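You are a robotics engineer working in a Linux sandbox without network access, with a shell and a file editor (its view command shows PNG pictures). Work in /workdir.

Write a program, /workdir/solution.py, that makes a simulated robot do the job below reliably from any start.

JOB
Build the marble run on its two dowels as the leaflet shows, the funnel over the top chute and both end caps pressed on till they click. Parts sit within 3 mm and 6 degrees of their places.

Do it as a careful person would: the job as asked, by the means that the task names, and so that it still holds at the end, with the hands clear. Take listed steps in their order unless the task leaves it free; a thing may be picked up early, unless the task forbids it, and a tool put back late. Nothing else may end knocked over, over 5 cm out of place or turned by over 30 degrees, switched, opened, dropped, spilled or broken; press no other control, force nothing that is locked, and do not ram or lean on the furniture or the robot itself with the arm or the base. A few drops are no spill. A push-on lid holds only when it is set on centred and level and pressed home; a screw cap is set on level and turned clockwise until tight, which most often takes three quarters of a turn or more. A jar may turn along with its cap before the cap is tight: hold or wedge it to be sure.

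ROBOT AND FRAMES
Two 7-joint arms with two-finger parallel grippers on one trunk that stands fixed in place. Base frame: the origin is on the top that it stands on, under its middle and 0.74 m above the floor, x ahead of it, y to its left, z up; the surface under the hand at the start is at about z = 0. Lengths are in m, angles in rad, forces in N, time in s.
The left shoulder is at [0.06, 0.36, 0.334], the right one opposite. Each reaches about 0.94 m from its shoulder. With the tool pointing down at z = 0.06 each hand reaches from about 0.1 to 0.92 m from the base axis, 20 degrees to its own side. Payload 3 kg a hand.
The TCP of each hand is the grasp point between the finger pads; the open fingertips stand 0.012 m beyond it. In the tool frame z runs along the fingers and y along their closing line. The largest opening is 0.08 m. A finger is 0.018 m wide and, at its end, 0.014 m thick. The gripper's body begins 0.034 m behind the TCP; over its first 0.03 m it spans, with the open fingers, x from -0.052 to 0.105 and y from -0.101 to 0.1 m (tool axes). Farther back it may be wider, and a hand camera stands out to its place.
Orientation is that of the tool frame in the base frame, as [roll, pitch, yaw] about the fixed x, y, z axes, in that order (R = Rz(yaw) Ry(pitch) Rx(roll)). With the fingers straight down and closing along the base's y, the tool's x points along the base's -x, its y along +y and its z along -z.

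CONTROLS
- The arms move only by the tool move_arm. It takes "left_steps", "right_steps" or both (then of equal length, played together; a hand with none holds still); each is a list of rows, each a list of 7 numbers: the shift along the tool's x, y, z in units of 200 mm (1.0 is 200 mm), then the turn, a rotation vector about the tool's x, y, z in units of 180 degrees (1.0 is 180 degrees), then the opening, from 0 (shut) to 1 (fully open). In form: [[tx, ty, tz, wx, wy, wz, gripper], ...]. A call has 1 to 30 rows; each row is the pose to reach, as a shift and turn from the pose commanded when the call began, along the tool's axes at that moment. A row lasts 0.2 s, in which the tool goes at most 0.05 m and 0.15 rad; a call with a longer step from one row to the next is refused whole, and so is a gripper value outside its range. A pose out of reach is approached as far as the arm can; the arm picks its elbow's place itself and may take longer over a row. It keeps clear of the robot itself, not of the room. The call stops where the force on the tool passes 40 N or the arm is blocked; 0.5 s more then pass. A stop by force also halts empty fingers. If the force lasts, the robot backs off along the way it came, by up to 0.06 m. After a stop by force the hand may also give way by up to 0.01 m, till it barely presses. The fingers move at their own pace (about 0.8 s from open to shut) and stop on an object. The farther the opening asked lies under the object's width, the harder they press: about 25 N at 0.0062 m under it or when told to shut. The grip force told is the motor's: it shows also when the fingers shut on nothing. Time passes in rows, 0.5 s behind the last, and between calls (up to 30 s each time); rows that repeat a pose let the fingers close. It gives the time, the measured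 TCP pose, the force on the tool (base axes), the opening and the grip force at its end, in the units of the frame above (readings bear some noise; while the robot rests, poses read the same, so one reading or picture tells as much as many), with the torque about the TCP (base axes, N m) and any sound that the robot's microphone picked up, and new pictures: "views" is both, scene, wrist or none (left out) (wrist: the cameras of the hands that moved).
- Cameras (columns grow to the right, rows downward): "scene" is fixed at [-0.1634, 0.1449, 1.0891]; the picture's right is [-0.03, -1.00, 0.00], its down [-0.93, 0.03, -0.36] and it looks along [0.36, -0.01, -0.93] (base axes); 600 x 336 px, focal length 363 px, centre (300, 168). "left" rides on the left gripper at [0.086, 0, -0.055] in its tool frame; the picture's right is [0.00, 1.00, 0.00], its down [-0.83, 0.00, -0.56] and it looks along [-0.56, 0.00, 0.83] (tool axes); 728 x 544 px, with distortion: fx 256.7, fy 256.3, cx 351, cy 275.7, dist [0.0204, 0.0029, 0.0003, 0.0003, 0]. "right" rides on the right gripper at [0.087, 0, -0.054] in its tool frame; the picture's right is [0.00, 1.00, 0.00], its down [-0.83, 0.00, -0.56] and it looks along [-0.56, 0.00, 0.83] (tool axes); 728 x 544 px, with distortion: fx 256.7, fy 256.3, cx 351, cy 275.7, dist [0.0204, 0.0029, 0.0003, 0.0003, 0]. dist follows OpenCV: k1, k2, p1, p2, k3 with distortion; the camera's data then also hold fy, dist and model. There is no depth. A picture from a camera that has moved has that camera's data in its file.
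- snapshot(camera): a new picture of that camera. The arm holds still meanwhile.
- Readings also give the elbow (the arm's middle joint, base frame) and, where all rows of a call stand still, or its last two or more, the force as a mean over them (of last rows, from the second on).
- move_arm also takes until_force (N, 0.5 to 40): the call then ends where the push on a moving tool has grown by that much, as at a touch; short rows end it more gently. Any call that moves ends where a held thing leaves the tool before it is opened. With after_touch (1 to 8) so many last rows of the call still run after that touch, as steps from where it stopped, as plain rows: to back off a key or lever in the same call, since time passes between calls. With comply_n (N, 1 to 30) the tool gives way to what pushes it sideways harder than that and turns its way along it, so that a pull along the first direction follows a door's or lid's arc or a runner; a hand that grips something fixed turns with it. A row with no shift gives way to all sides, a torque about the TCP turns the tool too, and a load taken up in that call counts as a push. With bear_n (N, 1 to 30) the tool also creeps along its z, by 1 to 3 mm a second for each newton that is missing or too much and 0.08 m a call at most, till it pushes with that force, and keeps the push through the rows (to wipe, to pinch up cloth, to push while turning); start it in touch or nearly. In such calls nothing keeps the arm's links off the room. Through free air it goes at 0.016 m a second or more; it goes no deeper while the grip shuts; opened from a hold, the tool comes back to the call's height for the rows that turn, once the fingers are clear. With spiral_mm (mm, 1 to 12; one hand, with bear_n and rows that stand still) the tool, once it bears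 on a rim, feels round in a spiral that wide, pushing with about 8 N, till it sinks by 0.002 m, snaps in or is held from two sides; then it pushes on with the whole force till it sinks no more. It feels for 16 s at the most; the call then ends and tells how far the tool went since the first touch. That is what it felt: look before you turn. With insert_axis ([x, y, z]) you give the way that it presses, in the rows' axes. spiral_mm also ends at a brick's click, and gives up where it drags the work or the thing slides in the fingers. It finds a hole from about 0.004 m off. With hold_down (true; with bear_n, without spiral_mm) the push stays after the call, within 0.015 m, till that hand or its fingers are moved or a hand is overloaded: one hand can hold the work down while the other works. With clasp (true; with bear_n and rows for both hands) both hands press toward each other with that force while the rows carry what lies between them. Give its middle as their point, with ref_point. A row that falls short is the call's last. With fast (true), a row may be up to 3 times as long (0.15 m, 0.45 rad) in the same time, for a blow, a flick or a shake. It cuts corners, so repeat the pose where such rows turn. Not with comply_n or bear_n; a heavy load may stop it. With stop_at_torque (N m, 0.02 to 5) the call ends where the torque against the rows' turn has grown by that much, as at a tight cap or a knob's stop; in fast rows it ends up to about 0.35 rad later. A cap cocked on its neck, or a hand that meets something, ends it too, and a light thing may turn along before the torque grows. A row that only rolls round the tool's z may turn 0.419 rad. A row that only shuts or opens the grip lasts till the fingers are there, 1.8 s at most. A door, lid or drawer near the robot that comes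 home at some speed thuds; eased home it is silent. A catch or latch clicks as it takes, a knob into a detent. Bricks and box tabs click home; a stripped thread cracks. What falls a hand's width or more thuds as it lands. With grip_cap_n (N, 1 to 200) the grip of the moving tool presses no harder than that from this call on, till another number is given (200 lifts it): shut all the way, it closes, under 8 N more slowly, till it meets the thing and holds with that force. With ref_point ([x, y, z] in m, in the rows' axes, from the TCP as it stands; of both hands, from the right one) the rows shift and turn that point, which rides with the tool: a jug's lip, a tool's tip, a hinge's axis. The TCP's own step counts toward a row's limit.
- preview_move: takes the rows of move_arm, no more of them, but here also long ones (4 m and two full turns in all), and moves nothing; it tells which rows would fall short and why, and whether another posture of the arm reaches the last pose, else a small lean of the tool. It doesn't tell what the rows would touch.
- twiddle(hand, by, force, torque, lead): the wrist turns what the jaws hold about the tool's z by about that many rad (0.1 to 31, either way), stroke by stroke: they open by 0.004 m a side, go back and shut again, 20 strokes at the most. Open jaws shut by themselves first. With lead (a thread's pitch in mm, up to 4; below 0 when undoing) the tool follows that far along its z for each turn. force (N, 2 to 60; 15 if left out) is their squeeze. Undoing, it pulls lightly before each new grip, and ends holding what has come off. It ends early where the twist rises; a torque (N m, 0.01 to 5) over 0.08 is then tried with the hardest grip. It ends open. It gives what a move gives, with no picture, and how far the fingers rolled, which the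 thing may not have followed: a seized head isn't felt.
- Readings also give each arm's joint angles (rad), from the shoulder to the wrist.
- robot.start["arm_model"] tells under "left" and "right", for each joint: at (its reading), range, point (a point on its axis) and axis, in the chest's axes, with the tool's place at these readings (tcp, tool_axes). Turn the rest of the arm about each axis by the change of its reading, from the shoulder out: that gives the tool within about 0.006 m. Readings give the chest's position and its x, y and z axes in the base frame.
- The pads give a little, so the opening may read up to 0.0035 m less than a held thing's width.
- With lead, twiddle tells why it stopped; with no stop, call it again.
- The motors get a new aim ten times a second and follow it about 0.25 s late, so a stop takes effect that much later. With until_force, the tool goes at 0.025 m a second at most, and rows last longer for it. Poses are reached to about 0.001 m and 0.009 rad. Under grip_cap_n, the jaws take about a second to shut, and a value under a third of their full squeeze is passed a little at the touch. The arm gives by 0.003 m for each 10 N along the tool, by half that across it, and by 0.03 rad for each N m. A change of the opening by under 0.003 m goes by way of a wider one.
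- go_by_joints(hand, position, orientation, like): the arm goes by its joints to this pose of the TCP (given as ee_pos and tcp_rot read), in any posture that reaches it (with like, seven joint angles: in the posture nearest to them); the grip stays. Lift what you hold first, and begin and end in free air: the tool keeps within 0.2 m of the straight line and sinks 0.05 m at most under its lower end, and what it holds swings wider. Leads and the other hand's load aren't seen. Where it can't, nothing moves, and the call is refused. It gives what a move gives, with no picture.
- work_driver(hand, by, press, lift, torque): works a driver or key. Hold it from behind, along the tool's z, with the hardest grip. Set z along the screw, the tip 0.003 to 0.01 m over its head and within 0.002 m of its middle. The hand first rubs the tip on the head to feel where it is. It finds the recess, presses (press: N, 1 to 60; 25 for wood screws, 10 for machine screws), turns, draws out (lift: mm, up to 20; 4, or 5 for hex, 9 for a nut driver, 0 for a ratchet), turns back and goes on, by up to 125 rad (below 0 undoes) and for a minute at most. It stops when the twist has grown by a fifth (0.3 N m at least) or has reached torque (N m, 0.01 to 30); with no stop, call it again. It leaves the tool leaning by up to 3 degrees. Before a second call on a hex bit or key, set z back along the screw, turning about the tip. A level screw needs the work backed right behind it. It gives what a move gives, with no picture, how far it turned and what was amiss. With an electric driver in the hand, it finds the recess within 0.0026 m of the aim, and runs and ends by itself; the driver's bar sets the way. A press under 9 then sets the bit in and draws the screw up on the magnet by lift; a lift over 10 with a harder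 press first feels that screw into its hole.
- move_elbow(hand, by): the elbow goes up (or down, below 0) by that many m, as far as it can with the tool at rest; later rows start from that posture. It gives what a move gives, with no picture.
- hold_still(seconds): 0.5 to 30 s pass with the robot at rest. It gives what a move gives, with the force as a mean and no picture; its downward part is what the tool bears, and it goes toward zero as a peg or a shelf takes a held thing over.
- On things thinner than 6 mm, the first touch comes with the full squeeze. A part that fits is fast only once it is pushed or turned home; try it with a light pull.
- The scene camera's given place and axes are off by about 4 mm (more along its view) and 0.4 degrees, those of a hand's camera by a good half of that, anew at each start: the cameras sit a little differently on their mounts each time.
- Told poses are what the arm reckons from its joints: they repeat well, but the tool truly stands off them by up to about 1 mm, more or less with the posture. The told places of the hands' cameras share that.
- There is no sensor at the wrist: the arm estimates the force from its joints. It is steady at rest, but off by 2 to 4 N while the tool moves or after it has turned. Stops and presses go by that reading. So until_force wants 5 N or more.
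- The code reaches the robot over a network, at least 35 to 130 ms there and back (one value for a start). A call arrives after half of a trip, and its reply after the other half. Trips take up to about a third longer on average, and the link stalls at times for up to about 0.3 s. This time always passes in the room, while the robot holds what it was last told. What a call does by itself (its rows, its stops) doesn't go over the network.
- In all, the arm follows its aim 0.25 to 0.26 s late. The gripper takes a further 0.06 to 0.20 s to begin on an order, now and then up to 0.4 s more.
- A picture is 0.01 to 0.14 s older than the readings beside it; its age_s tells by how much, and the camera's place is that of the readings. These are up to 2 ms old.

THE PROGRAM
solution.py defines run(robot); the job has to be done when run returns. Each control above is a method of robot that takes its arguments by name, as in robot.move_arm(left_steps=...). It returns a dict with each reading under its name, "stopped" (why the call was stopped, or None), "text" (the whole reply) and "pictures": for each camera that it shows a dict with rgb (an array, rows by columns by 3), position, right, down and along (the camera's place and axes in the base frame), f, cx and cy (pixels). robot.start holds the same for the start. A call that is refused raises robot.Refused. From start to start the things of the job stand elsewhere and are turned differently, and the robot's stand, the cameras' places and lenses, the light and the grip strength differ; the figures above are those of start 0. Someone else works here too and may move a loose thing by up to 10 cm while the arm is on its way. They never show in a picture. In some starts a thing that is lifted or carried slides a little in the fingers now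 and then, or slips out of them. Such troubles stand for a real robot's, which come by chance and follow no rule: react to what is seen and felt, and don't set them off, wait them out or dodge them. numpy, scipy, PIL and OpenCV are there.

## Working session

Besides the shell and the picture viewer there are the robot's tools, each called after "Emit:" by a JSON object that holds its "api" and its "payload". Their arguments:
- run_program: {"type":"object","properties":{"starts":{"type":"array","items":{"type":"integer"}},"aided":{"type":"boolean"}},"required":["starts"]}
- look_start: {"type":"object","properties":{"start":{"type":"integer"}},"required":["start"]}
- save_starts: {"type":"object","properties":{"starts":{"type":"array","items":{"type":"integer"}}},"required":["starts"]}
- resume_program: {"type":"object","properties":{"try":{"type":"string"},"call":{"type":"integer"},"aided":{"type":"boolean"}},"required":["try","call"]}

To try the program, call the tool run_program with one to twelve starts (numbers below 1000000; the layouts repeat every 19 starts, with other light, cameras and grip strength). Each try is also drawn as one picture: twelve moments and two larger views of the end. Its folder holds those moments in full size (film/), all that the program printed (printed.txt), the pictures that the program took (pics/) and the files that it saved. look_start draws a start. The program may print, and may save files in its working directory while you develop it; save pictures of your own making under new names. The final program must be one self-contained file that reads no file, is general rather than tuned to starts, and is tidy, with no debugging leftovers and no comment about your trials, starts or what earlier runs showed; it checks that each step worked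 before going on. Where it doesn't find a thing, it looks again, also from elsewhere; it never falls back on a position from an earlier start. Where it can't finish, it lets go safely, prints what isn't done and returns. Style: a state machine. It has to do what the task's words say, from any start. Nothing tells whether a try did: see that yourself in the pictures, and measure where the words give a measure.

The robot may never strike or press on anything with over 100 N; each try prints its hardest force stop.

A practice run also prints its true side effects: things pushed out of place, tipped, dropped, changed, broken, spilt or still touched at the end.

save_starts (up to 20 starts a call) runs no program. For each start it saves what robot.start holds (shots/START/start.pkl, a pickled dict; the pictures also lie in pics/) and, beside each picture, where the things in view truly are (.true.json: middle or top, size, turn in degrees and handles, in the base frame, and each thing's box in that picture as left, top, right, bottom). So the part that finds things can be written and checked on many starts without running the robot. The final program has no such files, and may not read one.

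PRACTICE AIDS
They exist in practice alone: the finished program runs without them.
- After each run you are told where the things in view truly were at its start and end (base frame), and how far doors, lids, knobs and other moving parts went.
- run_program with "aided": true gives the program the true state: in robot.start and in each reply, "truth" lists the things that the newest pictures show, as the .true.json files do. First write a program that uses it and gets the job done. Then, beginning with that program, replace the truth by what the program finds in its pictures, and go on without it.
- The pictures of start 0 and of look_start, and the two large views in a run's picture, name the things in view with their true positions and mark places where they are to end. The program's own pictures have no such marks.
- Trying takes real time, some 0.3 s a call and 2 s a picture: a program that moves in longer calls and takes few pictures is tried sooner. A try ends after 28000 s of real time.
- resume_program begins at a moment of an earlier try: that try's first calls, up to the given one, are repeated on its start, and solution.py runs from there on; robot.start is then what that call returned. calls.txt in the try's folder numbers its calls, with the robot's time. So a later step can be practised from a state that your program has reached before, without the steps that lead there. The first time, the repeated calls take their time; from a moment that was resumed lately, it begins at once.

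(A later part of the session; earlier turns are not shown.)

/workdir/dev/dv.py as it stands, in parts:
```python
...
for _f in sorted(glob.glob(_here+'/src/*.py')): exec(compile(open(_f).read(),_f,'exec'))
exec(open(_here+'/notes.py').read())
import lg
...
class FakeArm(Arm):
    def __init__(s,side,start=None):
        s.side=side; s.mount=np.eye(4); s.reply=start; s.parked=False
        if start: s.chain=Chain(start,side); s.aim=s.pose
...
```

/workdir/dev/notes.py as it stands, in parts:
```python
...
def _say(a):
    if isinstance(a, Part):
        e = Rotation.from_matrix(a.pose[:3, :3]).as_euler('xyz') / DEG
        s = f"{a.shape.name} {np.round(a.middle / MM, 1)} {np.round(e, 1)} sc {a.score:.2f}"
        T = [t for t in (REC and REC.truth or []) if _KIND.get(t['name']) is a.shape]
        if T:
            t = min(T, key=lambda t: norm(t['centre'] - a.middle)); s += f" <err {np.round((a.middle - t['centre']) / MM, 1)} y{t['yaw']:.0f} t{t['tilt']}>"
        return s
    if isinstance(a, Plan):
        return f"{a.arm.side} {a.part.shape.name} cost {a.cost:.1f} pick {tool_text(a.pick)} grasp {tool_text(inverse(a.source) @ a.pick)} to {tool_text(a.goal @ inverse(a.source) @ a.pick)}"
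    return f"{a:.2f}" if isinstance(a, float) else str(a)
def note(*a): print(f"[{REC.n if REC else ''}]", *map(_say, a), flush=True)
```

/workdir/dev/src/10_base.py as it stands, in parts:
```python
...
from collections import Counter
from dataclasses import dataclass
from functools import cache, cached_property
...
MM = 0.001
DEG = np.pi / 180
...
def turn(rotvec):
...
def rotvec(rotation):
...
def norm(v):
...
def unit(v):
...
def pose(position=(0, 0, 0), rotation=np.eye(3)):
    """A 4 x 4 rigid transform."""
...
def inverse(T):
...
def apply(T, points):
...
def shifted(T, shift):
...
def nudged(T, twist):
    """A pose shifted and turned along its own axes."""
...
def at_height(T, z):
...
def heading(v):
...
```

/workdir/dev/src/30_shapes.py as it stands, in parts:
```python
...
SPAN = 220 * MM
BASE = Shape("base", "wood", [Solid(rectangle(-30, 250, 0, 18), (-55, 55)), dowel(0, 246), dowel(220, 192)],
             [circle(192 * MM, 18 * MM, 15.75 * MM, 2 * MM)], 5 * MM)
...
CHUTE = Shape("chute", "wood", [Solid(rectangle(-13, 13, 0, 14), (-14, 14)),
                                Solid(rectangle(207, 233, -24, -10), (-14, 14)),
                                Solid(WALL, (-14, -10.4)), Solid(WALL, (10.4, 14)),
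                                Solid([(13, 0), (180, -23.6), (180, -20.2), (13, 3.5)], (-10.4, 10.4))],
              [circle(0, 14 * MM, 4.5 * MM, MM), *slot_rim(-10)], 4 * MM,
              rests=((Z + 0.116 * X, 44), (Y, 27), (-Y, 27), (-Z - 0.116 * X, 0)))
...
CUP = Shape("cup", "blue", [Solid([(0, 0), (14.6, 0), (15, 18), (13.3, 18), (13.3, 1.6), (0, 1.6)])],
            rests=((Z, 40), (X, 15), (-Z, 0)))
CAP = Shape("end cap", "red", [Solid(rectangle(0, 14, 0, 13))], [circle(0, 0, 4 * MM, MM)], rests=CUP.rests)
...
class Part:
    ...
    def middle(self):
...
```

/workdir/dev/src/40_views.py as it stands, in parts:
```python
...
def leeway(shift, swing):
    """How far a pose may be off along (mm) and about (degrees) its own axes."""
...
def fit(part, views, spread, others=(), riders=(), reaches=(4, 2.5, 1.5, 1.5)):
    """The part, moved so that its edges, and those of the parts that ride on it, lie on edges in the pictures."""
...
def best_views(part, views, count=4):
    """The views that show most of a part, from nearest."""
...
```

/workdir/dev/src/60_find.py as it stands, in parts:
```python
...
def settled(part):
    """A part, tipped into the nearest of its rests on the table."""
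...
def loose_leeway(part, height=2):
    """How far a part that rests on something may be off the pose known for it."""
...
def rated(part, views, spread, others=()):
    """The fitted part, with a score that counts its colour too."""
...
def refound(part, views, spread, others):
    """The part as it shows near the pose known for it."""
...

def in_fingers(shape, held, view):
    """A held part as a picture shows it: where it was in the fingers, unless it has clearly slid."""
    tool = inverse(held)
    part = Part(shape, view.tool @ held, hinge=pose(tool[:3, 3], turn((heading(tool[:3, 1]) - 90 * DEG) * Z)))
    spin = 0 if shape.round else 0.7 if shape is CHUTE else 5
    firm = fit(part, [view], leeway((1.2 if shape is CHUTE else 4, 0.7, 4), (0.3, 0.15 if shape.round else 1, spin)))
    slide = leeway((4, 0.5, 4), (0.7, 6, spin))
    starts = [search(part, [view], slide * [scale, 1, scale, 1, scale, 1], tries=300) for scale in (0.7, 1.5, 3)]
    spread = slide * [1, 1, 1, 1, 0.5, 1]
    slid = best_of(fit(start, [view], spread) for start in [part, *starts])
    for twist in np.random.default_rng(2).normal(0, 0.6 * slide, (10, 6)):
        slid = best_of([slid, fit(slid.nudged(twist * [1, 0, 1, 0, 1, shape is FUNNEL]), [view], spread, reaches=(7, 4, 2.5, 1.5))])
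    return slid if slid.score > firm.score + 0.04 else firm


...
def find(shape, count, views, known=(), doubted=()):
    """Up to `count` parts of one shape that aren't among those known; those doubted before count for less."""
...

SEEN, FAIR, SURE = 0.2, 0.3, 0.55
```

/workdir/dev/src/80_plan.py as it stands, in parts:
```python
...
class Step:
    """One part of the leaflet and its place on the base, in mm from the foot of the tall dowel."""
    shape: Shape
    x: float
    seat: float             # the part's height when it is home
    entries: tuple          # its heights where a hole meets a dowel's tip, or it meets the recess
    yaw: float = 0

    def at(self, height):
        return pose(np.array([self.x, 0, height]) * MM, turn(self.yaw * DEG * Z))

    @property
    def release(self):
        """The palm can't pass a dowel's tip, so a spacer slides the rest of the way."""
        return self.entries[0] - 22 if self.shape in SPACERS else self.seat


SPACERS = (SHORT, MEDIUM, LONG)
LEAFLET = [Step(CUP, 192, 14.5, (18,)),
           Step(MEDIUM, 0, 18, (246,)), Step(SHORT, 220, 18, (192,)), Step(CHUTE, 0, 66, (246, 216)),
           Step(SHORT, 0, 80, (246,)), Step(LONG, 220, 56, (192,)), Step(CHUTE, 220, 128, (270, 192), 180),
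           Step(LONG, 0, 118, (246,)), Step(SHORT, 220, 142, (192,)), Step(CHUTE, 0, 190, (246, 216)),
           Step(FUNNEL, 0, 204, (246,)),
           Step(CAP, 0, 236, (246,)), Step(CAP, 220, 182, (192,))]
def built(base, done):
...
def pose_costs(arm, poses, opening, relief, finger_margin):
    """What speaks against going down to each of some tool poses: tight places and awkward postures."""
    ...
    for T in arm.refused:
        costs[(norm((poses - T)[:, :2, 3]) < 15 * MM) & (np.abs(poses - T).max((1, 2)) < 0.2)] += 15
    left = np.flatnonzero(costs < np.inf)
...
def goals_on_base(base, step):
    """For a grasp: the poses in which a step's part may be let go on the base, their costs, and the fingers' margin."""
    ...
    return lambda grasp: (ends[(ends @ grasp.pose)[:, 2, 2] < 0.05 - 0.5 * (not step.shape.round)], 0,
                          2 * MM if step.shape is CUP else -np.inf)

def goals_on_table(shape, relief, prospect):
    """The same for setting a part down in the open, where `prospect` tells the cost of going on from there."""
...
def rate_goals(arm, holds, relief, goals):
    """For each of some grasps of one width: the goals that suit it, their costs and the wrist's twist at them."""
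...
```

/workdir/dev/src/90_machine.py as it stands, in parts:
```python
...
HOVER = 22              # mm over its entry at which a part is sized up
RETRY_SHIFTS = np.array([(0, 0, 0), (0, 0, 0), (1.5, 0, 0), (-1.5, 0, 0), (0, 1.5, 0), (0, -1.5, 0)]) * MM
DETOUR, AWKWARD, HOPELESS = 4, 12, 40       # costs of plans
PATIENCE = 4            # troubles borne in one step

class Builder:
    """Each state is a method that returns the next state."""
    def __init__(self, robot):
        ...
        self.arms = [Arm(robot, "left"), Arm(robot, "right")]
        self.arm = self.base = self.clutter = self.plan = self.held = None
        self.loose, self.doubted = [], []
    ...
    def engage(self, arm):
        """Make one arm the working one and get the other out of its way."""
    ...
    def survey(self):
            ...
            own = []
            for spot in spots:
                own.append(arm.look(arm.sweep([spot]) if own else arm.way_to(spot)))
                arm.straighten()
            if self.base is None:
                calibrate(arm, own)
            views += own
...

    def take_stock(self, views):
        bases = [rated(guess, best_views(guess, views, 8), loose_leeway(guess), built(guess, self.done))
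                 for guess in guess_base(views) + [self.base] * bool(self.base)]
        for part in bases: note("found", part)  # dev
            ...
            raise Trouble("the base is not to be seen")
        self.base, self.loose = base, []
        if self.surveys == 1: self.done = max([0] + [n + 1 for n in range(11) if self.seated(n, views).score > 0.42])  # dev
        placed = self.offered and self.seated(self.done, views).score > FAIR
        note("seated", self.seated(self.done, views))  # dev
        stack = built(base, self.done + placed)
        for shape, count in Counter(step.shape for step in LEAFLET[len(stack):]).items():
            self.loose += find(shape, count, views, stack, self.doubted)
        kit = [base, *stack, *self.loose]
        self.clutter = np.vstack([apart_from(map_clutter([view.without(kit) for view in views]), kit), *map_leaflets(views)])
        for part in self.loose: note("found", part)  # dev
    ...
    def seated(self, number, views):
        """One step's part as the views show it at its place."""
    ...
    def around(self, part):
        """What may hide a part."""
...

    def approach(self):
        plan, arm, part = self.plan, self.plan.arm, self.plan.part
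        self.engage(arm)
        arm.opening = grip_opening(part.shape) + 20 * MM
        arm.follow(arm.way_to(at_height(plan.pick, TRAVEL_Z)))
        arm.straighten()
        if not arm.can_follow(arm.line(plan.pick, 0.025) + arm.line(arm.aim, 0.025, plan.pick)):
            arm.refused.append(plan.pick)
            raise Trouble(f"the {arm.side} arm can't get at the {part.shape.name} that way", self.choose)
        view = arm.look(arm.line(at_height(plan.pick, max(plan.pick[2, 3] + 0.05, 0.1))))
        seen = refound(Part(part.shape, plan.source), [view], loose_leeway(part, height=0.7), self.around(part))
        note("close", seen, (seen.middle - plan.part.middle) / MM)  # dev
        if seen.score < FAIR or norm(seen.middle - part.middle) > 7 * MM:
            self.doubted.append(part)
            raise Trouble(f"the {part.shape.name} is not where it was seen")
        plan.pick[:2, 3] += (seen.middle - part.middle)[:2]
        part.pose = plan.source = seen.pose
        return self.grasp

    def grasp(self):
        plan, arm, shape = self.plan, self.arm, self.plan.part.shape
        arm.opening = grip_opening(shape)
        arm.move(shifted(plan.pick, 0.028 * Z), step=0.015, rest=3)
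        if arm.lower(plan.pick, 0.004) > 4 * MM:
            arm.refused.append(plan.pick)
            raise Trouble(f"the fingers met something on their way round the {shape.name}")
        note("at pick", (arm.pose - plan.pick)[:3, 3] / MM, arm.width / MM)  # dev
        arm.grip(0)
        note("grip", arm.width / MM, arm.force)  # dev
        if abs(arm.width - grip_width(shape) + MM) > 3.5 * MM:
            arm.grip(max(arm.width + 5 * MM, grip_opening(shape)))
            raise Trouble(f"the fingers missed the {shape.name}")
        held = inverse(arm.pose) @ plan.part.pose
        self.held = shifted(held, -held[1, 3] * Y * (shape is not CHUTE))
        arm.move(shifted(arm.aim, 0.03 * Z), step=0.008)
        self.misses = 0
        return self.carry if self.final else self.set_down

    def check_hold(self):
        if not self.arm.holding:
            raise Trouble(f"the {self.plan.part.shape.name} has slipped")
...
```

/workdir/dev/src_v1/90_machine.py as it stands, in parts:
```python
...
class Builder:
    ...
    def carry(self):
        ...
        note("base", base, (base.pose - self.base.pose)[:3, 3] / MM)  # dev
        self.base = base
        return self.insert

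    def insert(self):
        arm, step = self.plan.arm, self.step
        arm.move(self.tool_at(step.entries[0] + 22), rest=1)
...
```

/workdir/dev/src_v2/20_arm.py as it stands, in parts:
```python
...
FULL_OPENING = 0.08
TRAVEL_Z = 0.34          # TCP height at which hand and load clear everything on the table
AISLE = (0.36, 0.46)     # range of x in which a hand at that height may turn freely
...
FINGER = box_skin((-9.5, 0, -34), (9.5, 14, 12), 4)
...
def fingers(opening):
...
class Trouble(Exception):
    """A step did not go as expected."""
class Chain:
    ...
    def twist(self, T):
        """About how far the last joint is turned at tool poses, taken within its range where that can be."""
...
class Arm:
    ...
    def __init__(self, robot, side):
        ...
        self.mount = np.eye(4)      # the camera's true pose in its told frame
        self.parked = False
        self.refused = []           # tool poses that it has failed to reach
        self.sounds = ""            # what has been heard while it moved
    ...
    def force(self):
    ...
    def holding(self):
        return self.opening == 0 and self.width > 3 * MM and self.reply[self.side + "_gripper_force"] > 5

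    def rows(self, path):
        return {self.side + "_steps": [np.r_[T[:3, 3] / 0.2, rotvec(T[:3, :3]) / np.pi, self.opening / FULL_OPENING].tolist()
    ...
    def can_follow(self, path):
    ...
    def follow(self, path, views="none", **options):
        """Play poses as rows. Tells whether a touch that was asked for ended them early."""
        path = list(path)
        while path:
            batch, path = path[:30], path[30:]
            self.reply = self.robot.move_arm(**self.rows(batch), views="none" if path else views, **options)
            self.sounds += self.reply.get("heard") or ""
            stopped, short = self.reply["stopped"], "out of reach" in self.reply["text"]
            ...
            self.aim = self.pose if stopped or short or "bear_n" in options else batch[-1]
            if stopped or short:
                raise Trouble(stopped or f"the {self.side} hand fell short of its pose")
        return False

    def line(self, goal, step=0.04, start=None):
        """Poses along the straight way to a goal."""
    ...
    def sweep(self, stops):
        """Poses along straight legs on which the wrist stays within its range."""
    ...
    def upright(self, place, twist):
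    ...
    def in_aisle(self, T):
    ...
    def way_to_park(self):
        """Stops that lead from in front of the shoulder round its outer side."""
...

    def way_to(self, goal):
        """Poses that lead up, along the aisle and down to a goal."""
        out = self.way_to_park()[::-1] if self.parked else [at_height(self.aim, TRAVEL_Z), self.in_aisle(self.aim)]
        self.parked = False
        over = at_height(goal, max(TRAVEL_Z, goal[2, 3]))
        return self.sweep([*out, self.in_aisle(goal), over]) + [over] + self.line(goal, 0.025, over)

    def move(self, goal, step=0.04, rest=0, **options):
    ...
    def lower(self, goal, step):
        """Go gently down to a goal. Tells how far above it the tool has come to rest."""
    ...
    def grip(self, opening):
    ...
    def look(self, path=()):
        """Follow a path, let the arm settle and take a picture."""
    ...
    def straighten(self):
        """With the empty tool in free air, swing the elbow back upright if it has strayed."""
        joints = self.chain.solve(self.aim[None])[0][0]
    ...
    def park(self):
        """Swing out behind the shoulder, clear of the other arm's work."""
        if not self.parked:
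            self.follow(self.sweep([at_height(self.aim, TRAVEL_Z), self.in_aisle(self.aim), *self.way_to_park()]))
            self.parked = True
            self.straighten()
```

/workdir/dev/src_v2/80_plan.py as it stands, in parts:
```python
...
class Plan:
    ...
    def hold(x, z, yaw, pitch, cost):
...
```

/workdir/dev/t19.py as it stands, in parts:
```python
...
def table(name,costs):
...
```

```bash
cd /workdir/dev; cp -r src src_v3; python - <<'E'
def sub(f,a,b):
    s=open(f).read(); assert s.count(a)==1,(f,a,s.count(a)); open(f,'w').write(s.replace(a,b,1))
f='src/20_arm.py'
sub(f,"""        self.parked = False
        self.refused""","""        self.refused""")
sub(f,"self.width > 3 * MM and","self.width > 0.6 * MM and")
sub(f,"""    def rows(self, path):""","""    @property
    def parked(self):
        return self.bearing(self.aim) > 130 * DEG

    def bearing(self, T):
        \"\"\"How far a pose lies round the outer side of the shoulder.\"\"\"
        return -self.chain.sense * heading(T[:3, 3] - self.chain.shoulder)

    def rows(self, path):""")
sub(f,"""        path = list(path)
        while path:
            batch, path = path[:30], path[30:]
            self.reply = self.robot.move_arm(**self.rows(batch), views="none" if path else views, **options)
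""","""        for first in range(0, len(path), 30):
            batch, more = path[first:first + 30], first + 30 < len(path)
            self.reply = self.robot.move_arm(**self.rows(batch), views="none" if more else views, **options)
""")
sub(f,"""            if stopped or short:
                raise""","""            if stopped or short:
                if short or "left the tool" not in stopped:
                    self.refused.append(path[-1])
                raise""")
sub(f,"""        out = self.way_to_park()[::-1] if self.parked else [at_height(self.aim, TRAVEL_Z), self.in_aisle(self.aim)]
        self.parked = False
        over = at_height(goal, max(TRAVEL_Z, goal[2, 3]))
        return self.sweep([*out, self.in_aisle(goal), over]) + [over] + self.line(goal, 0.025, over)
""","""        over = at_height(goal, max(TRAVEL_Z, goal[2, 3]))
        return self.sweep([*self.way_to_aisle(), self.in_aisle(goal), over]) + [over] + self.line(goal, 0.025, over)
""")
sub(f,"""    def way_to(self, goal):""","""    def way_to_aisle(self):
        bearing = self.bearing(self.aim)
        return [at_height(self.aim, TRAVEL_Z)] + ([self.in_aisle(self.aim)] if bearing < 65 * DEG else
                                                  [T for T in self.way_to_park()[::-1] if self.bearing(T) < bearing])

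    def way_to(self, goal):""")
sub(f,"""            self.follow(self.sweep([at_height(self.aim, TRAVEL_Z), self.in_aisle(self.aim), *self.way_to_park()]))
            self.parked = True
""","""            self.follow(self.sweep(self.way_to_aisle() + self.way_to_park()))
""")
sub(f,'"""With the empty tool in free air,','"""With the tool in free air,')
f='src/80_plan.py'
sub(f,"< 0.2)] += 15","< 0.2)] += 25")
sub(f,"2 * MM if step.shape is CUP else -np.inf)","2 * MM * (step.shape is CUP))")
f='src/60_find.py'
sub(f,"def in_fingers(shape, held, view):","def in_fingers(shape, tool, view):")
sub(f,'''    """A held part as a picture shows it: where it was in the fingers, unless it has clearly slid."""
    tool = inverse(held)
    part = Part(shape, view.tool @ held, hinge''','''    """A held part as a picture shows it: with the tool where it was on it, unless it has clearly slid."""
    part = Part(shape, view.tool @ inverse(tool), hinge''')
f='src/10_base.py'
sub(f,"from dataclasses import dataclass","from contextlib import suppress\nfrom dataclasses import dataclass, replace")
sub('dv.py',"s.reply=start; s.parked=False","s.reply=start")
s=open('src/90_machine.py').read()
i=s.index("    def approach(self):")
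s=s[:i]+'''    def approach(self):
        plan, arm, part = self.plan, self.plan.arm, self.plan.part
        self.engage(arm)
        arm.opening = max(plan.grasp.opening + 20 * MM, 48 * MM)
        arm.follow(arm.way_to(at_height(plan.pick, TRAVEL_Z)))
        arm.straighten()
        if not arm.can_follow(arm.line(plan.pick, 0.025) + arm.line(arm.aim, 0.025, plan.pick)):
            arm.refused.append(plan.pick)
            raise Trouble(f"the {arm.side} arm can't get at the {part.shape.name} that way", self.choose)
        view = arm.look(arm.line(at_height(plan.pick, max(plan.pick[2, 3] + 0.05, 0.1))))
        seen = refound(Part(part.shape, plan.source), [view], loose_leeway(part, height=0.7), self.around(part))
        note("close", seen, (seen.middle - plan.part.middle) / MM)  # dev
        if seen.score < FAIR or norm(seen.middle - part.middle) > 7 * MM:
            self.doubted.append(part)
            raise Trouble(f"the {part.shape.name} is not where it was seen")
        change = seen.pose @ inverse(plan.source)
        plan.pick = at_height(pose(apply(change, plan.pick[:3, 3]), turn(rotvec(change[:3, :3]) * Z) @ plan.pick[:3, :3]),
                              plan.pick[2, 3])
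        part.pose = plan.source = seen.pose
        return self.take

    def take(self):
        plan, arm, grasp = self.plan, self.arm, self.plan.grasp
        arm.opening = grasp.opening
        arm.move(shifted(plan.pick, 0.028 * Z), step=0.015, rest=3)
        if arm.lower(plan.pick, 0.004) > 4 * MM:
            arm.refused.append(plan.pick)
            raise Trouble(f"the fingers met something on their way round the {grasp.shape.name}")
        note("at pick", (arm.pose - plan.pick)[:3, 3] / MM, arm.width / MM)  # dev
        arm.grip(0)
        note("grip", arm.width / MM, arm.force)  # dev
        if not arm.holding or abs(arm.width - grasp.width + MM) > 3.5 * MM:
            raise Trouble(f"the fingers missed the {grasp.shape.name}")
        off = inverse(plan.source @ grasp.pose) @ arm.pose      # the pads centre and square the part
        self.hold = replace(grasp, pose=nudged(grasp.pose, np.r_[off[:3, 3] * [1, 0, 1], rotvec(off[:3, :3]) * Y]))
        self.misses = 0
        arm.move(shifted(arm.aim, 0.03 * Z), step=0.008)
        return self.carry if self.final else self.set_down

    def check_hold(self):
        if not self.arm.holding:
            raise Trouble(f"the {self.hold.shape.name} has slipped")

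    def in_hand(self, view):
        """The held part as a picture shows it."""
        self.check_hold()
        part = in_fingers(self.hold.shape, self.hold.pose, view)
        change = self.hold.pose @ inverse(view.tool) @ part.pose  # dev
        note("in hand", part, change[:3, 3] / MM, rotvec(change[:3, :3]) / DEG, self.arm.width / MM)  # dev
        if part.score < FAIR:
            raise Trouble(f"the {part.shape.name} sits awry in the fingers", self.put_aside)
        self.hold = replace(self.hold, pose=inverse(part.pose) @ view.tool)
        return part

    def retarget(self, goals):
        """Change the goal if another suits the part much better as it sits in the fingers. Tells whether any does."""
        plan, arm = self.plan, self.arm
        (ends, costs, twists), = rate_goals(arm, [self.hold], self.relief(arm, plan.part, self.done, self.loose), goals)
        costs += 0.3 * np.abs(twists - arm.chain.twist(arm.aim)) + DETOUR * (np.abs(ends - plan.goal).max((1, 2)) > 0.05)
        note("retarget", costs.min(initial=np.inf))  # dev
        if costs.min(initial=np.inf) == np.inf:
            return False
        plan.goal = ends[costs.argmin()]
        return True

    def put_aside(self):
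        """Free the hand at the nearest good place."""
        plan, self.final = self.plan, False
        relief = self.relief(None, plan.part, self.done, self.loose)
        plan.goals = goals_on_table(plan.part.shape, relief, lambda part: 5 * (1 - part.pose[2, 2]))
        if not self.retarget(plan.goals):
            plan.goal = plan.pick @ inverse(self.hold.pose)
        self.lay_down()
        return self.survey

    def set_down(self):
        plan, arm = self.plan, self.arm
        self.in_hand(arm.look(arm.way_to(at_height(plan.goal @ self.hold.pose, TRAVEL_Z))))
        if not self.retarget(plan.goals):
            return self.put_aside
        part = settled(Part(plan.part.shape, plan.goal))
        view = self.lay_down()
        part = refound(part, [view], loose_leeway(part, height=0.7), self.around(plan.part))
        note("set down", part)  # dev
        if part.score < SOUND:
            return self.survey
        self.loose[self.loose.index(plan.part)] = part
        return self.choose

    def lay_down(self):
        """Leave the held part at its goal on the table. Gives a picture from just above it."""
        arm, down = self.arm, self.plan.goal @ self.hold.pose
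        arm.follow(arm.way_to(shifted(down, 0.03 * Z)))
        self.check_hold()
        arm.lower(down, 0.003)
        self.let_go()
        return arm.look(arm.line(shifted(arm.aim, 0.07 * Z), 0.015))

    def let_go(self):
        grasp = self.plan.grasp
        self.arm.grip(grasp.opening + max(self.arm.width - grasp.width, 0))
        self.hold = None

    def tool_at(self, height):
        """The tool's pose that has the held part over its place at a height."""
        place = shifted(self.base.pose @ self.step.at(height), RETRY_SHIFTS[self.misses])
        if self.step.shape.round:
            place = pose(place[:3, 3], self.plan.goal[:3, :3])
        return place @ self.hold.pose

    def vantages(self, over):
        """Poses near the one over the part's place from which the camera sees the dowels."""
        if self.step.shape is CUP:
            return [over]
        arm, back = self.arm, -0.06 * unit(np.cross(over[:3, 1], -Z))
        groups = [[x * X for x in np.linspace(far, 0, 4)] for far in (-0.13, 0.11)] if self.step.shape is CHUTE \\
            else [[0.03 * Z + share * back for share in (1, 0.5, -0.5, 0)], [0 * X]]
        relief, spots = self.relief(arm, self.plan.part, self.done, self.loose), []
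        for shifts in groups:
            poses = np.array([shifted(over, shift) for shift in shifts])
            costs = np.minimum(pose_costs(arm, poses, 0, relief, -np.inf), 99)
            costs[np.abs(arm.chain.twist(poses) - arm.chain.twist(over)) > 1] = 99
            spots.append(poses[np.argmax(costs < min(costs[-1] + 3, 90))] if costs.min() < 90 else over)
        return spots

    def carry(self):
        arm, step = self.arm, self.step
        over, self.offered = self.tool_at(step.entries[0] + HOVER), True
        views = [arm.look(arm.line(T) if count else arm.way_to(T)) for count, T in enumerate(self.vantages(over))]
        part = self.in_hand(views[-1])
        if not self.retarget(goals_on_base(self.base, step)):
            raise Trouble(f"the {step.shape.name} can't go to its place as it is held", self.put_aside)
        if np.abs(self.tool_at(step.entries[0] + HOVER) - over).max() > 0.2:
            raise Trouble(f"the {step.shape.name} has to come in another way", self.carry)
        base = fit(Part(BASE, at_height(self.base.pose, 0)), views, leeway((3, 3, 1), (0.3, 0.3, 1)), [part], self.stack)
        note("base", base, (base.pose - self.base.pose)[:3, 3] / MM)  # dev
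        if base.score < FAIR:
            raise Trouble("the base is not where it was", self.trace_base)
        tip, level = step.at(step.entries[0])[:3, 3], turn(heading(base.pose[:3, 0]) * Z)
        self.base = Part(BASE, pose(apply(base.pose, tip) - level @ tip, level))
        note("level", self.base)  # dev
        return self.insert

    def trace_base(self):
        """With the part in hand, look for the base along the aisle."""
        arm = self.arm
        spots = [arm.upright(np.array([x, self.base.middle[1] + y, TRAVEL_Z]), twist) for x, y, twist in
                 ((AISLE[0], -0.2, 0), (AISLE[1], -0.12, 0), (AISLE[0], -0.04, 0), (AISLE[1], 0.04, 0), (AISLE[0], 0.12, 0), (AISLE[1], 0.2, 0))]
        self.find_base([arm.look(arm.way_to(arm.in_aisle(spot))) for spot in spots])
        return self.carry

    def insert(self):
        arm, step = self.arm, self.step
        arm.move(self.tool_at(step.entries[0] + HOVER), rest=1)
        arm.sounds = ""
        for entry in step.entries:
            depth = min(7, entry - step.seat + 1)
            arm.move(self.tool_at(entry + 10), step=0.012)
            arm.move(self.tool_at(entry + 4), step=0.006, rest=3)
            short = arm.lower(self.tool_at(entry - depth), 0.0015)
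            note("entry", short / MM, (arm.pose - arm.aim)[:3, 3] / MM, arm.force)  # dev
            if step.shape is CHUTE:     # it would sooner turn in the fingers than push back
                tilt = self.in_hand(arm.look()).pose[2, 0]
                short += abs(tilt) * SPAN / 2
            if short > 0.55 * depth * MM:
                raise Trouble(f"the {step.shape.name} did not go on")
        short = arm.lower(self.tool_at(step.release), 0.005)
        note("down", short / MM, (arm.pose - self.tool_at(step.release))[:3, 3] / MM, arm.force)  # dev
        if short > 4 * MM:
            raise Trouble(f"the {step.shape.name} stuck on its way down")
        self.let_go()
        return self.verify

    def verify(self):
        arm, views = self.arm, []
        for spot in (shifted(arm.aim, 0.04 * Z), arm.in_aisle(arm.aim)):
            views.append(arm.look(arm.way_to(spot) if views else arm.line(spot)))
            note("verify", self.seated(self.done, views[-1:]))  # dev
            if self.seated(self.done, views[-1:]).score > FAIR:
                return self.advance
        raise Trouble(f"the {self.step.shape.name} is not to be seen at its place")

    @property
    def clicked(self):
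        return self.plan.arm.sounds.rfind("snap") > self.plan.arm.sounds.rfind("pop")

    def advance(self):
        if self.step.shape is CAP and not self.clicked:
            return self.press
        self.loose = [part for part in self.loose if part is not self.plan.part]
        self.done += 1
        self.setbacks, self.offered = 0, False
        for arm in self.arms:
            arm.sounds, arm.refused = "", []
        return self.choose if self.done < len(LEAFLET) else self.finish

    def press(self):
        """Push the cap home with the shut fingertips, which can't pull it off again."""
        arm = self.plan.arm
        self.engage(arm)
        home = apply(self.base.pose @ self.step.at(self.step.seat), (CAP.high[2] + FINGER[:, 2].max()) * Z)
        over = arm.upright(home + 0.03 * Z, arm.chain.twist(self.plan.goal @ self.plan.grasp.pose))
        arm.opening = 0
        arm.follow(arm.way_to(over))
        for depth in range(-6, 24, 2):
            arm.move(pose(home - depth * MM * Z, over[:3, :3]), step=0.006 if depth < -4 else 0.001, rest=2)
            note("press", depth, (arm.pose[:3, 3] - home) / MM, arm.force)  # dev
            if self.clicked or arm.force[2] > 30:
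                break
        arm.move(over, step=0.005)
        arm.grip(FULL_OPENING / 2)
        if not self.clicked:
            raise Trouble("the end cap did not click")
        return self.advance

    def recover(self):
        """Get clear after a trouble; then try again with what is held, or look round."""
        arm = self.arm
        arm.grip(arm.opening)       # shut fingers close on nothing if the part is gone
        if arm.opening == 0 and not (arm.holding and self.hold):
            self.let_go()
        arm.move(at_height(arm.aim, TRAVEL_Z), step=0.01 if self.hold else 0.02)
        arm.follow(arm.sweep(arm.way_to_aisle()))
        arm.straighten()
        if not self.hold:
            return self.survey
        if not self.final or self.misses + 1 == len(RETRY_SHIFTS):
            return self.put_aside
        self.misses += 1
        return self.carry

    def finish(self):
        self.arm.park()
        print("The marble run is built.")

    def give_up(self):
        for act in [self.put_aside, self.let_go] * bool(self.hold) + [self.arm.park]:
            with suppress(Trouble, self.robot.Refused):
                act()
        print("Not done:", ", ".join(step.shape.name for step in LEAFLET[self.done:]))


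def run(robot):
    builder = Builder(robot)
    state = builder.begin
    while state:
        try:
            state = state()
        except (Trouble, robot.Refused) as trouble:
            print("Trouble:", trouble.args[0])
            builder.setbacks += 1
            state = builder.give_up if builder.setbacks > PATIENCE else (*trouble.args[1:], builder.recover)[0]
'''
open('src/90_machine.py','w').write(s)
f='src/90_machine.py'
sub(f,"self.plan = self.held = None","self.plan = self.hold = None")
sub(f,"PATIENCE = 4 ","PATIENCE = 6 ")
sub(f,'''    def take_stock(self, views):
        bases = [rated(guess, best_views(guess, views, 8), loose_leeway(guess), built(guess, self.done))
''','''    def find_base(self, views):
        bases = [fit(guess, best_views(guess, views, 8), loose_leeway(guess), riders=built(guess, self.done))
''')
sub(f,'''        self.base, self.loose = base, []
''','''        self.base = base

    def take_stock(self, views):
        self.find_base(views)
''')
sub(f,'''        stack = built(base, self.done + placed)
        for shape, count in Counter(step.shape for step in LEAFLET[len(stack):]).items():
            self.loose += find(shape, count, views, stack, self.doubted)
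        kit = [base, *stack, *self.loose]
''','''        stack, self.loose = built(self.base, self.done + placed), []
        for shape, count in Counter(step.shape for step in LEAFLET[len(stack):]).items():
            self.loose += find(shape, count, views, stack, self.doubted)
        kit = [self.base, *stack, *self.loose]
''')
sub(f,'''            for spot in spots:
                own.append(arm.look(arm.sweep([spot]) if own else arm.way_to(spot)))
                arm.straighten()
''','''            for spot in spots:
                with suppress(Trouble):     # the other pictures will do
                    own.append(arm.look(arm.sweep([spot]) if own else arm.way_to(spot)))
                arm.straighten()
''')
sub('src/60_find.py',"SEEN, FAIR, SURE = 0.2, 0.3, 0.55","SEEN, FAIR, SOUND, SURE = 0.2, 0.3, 0.45, 0.55")
sub('src/80_plan.py',"Step(CUP, 192, 14.5, (18,))","Step(CUP, 192, 14, (18,))")
sub('notes.py',"cost {a.cost:.1f} pick","cost {a.cost:.1f} w{a.grasp.width / MM:.0f} pick")
E
grep -h "left the tool" ../runs/017*/printed.txt | head -3; ./build.sh; time ./two.sh t11.py 0 1 7 9 11 16
```

```text
  [357] move_arm heard: thud | stopped in row 21 (left hand): the held thing left the tool; the commanded pose is now the measured one
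Trouble: stopped in row 21 (left hand): the held thing left the tool; the commanded pose is now the measured one
built
 0 [cuL12>175,-35] cuL7 meR0 shR1 chL2 shR6 loR1 chR11 loL6 shL1 chL5 fuL5 enR5 enL8 38s
 1 cuL6 meL0 shL2 chL14 shL2 loL0 chL3 loR0 shR8 chL5 fuL4 enR1 enL11 36s
 7 cuL9 meR1 shR2 chR8 shR8 loL0 chL3 [fuL4>205,-60] loL12 shL2 chR3 fuR3 enR1 enR2 59s
 9 [cuR9>165,-25] cuL7 meL2 shL3 chL26 shR8 loR0 chR8 loL1 shL3 chL6 fuR4 enR2 enR3 51s
11 [cuL20>124,151] cuL12 meL1 shR13 chL9 shL6 loR0 chL11 loR3 shL6 chL4 fuL7 enL10 enR4 42s
16 cuR27 meL3 shL9 chL10 shL3 loR1 chL10 loR1 shR2 chL18 fuR7 enR2 enR2 43s
real	2m16.997s
user	4m22.916s
sys	0m4.962s
```

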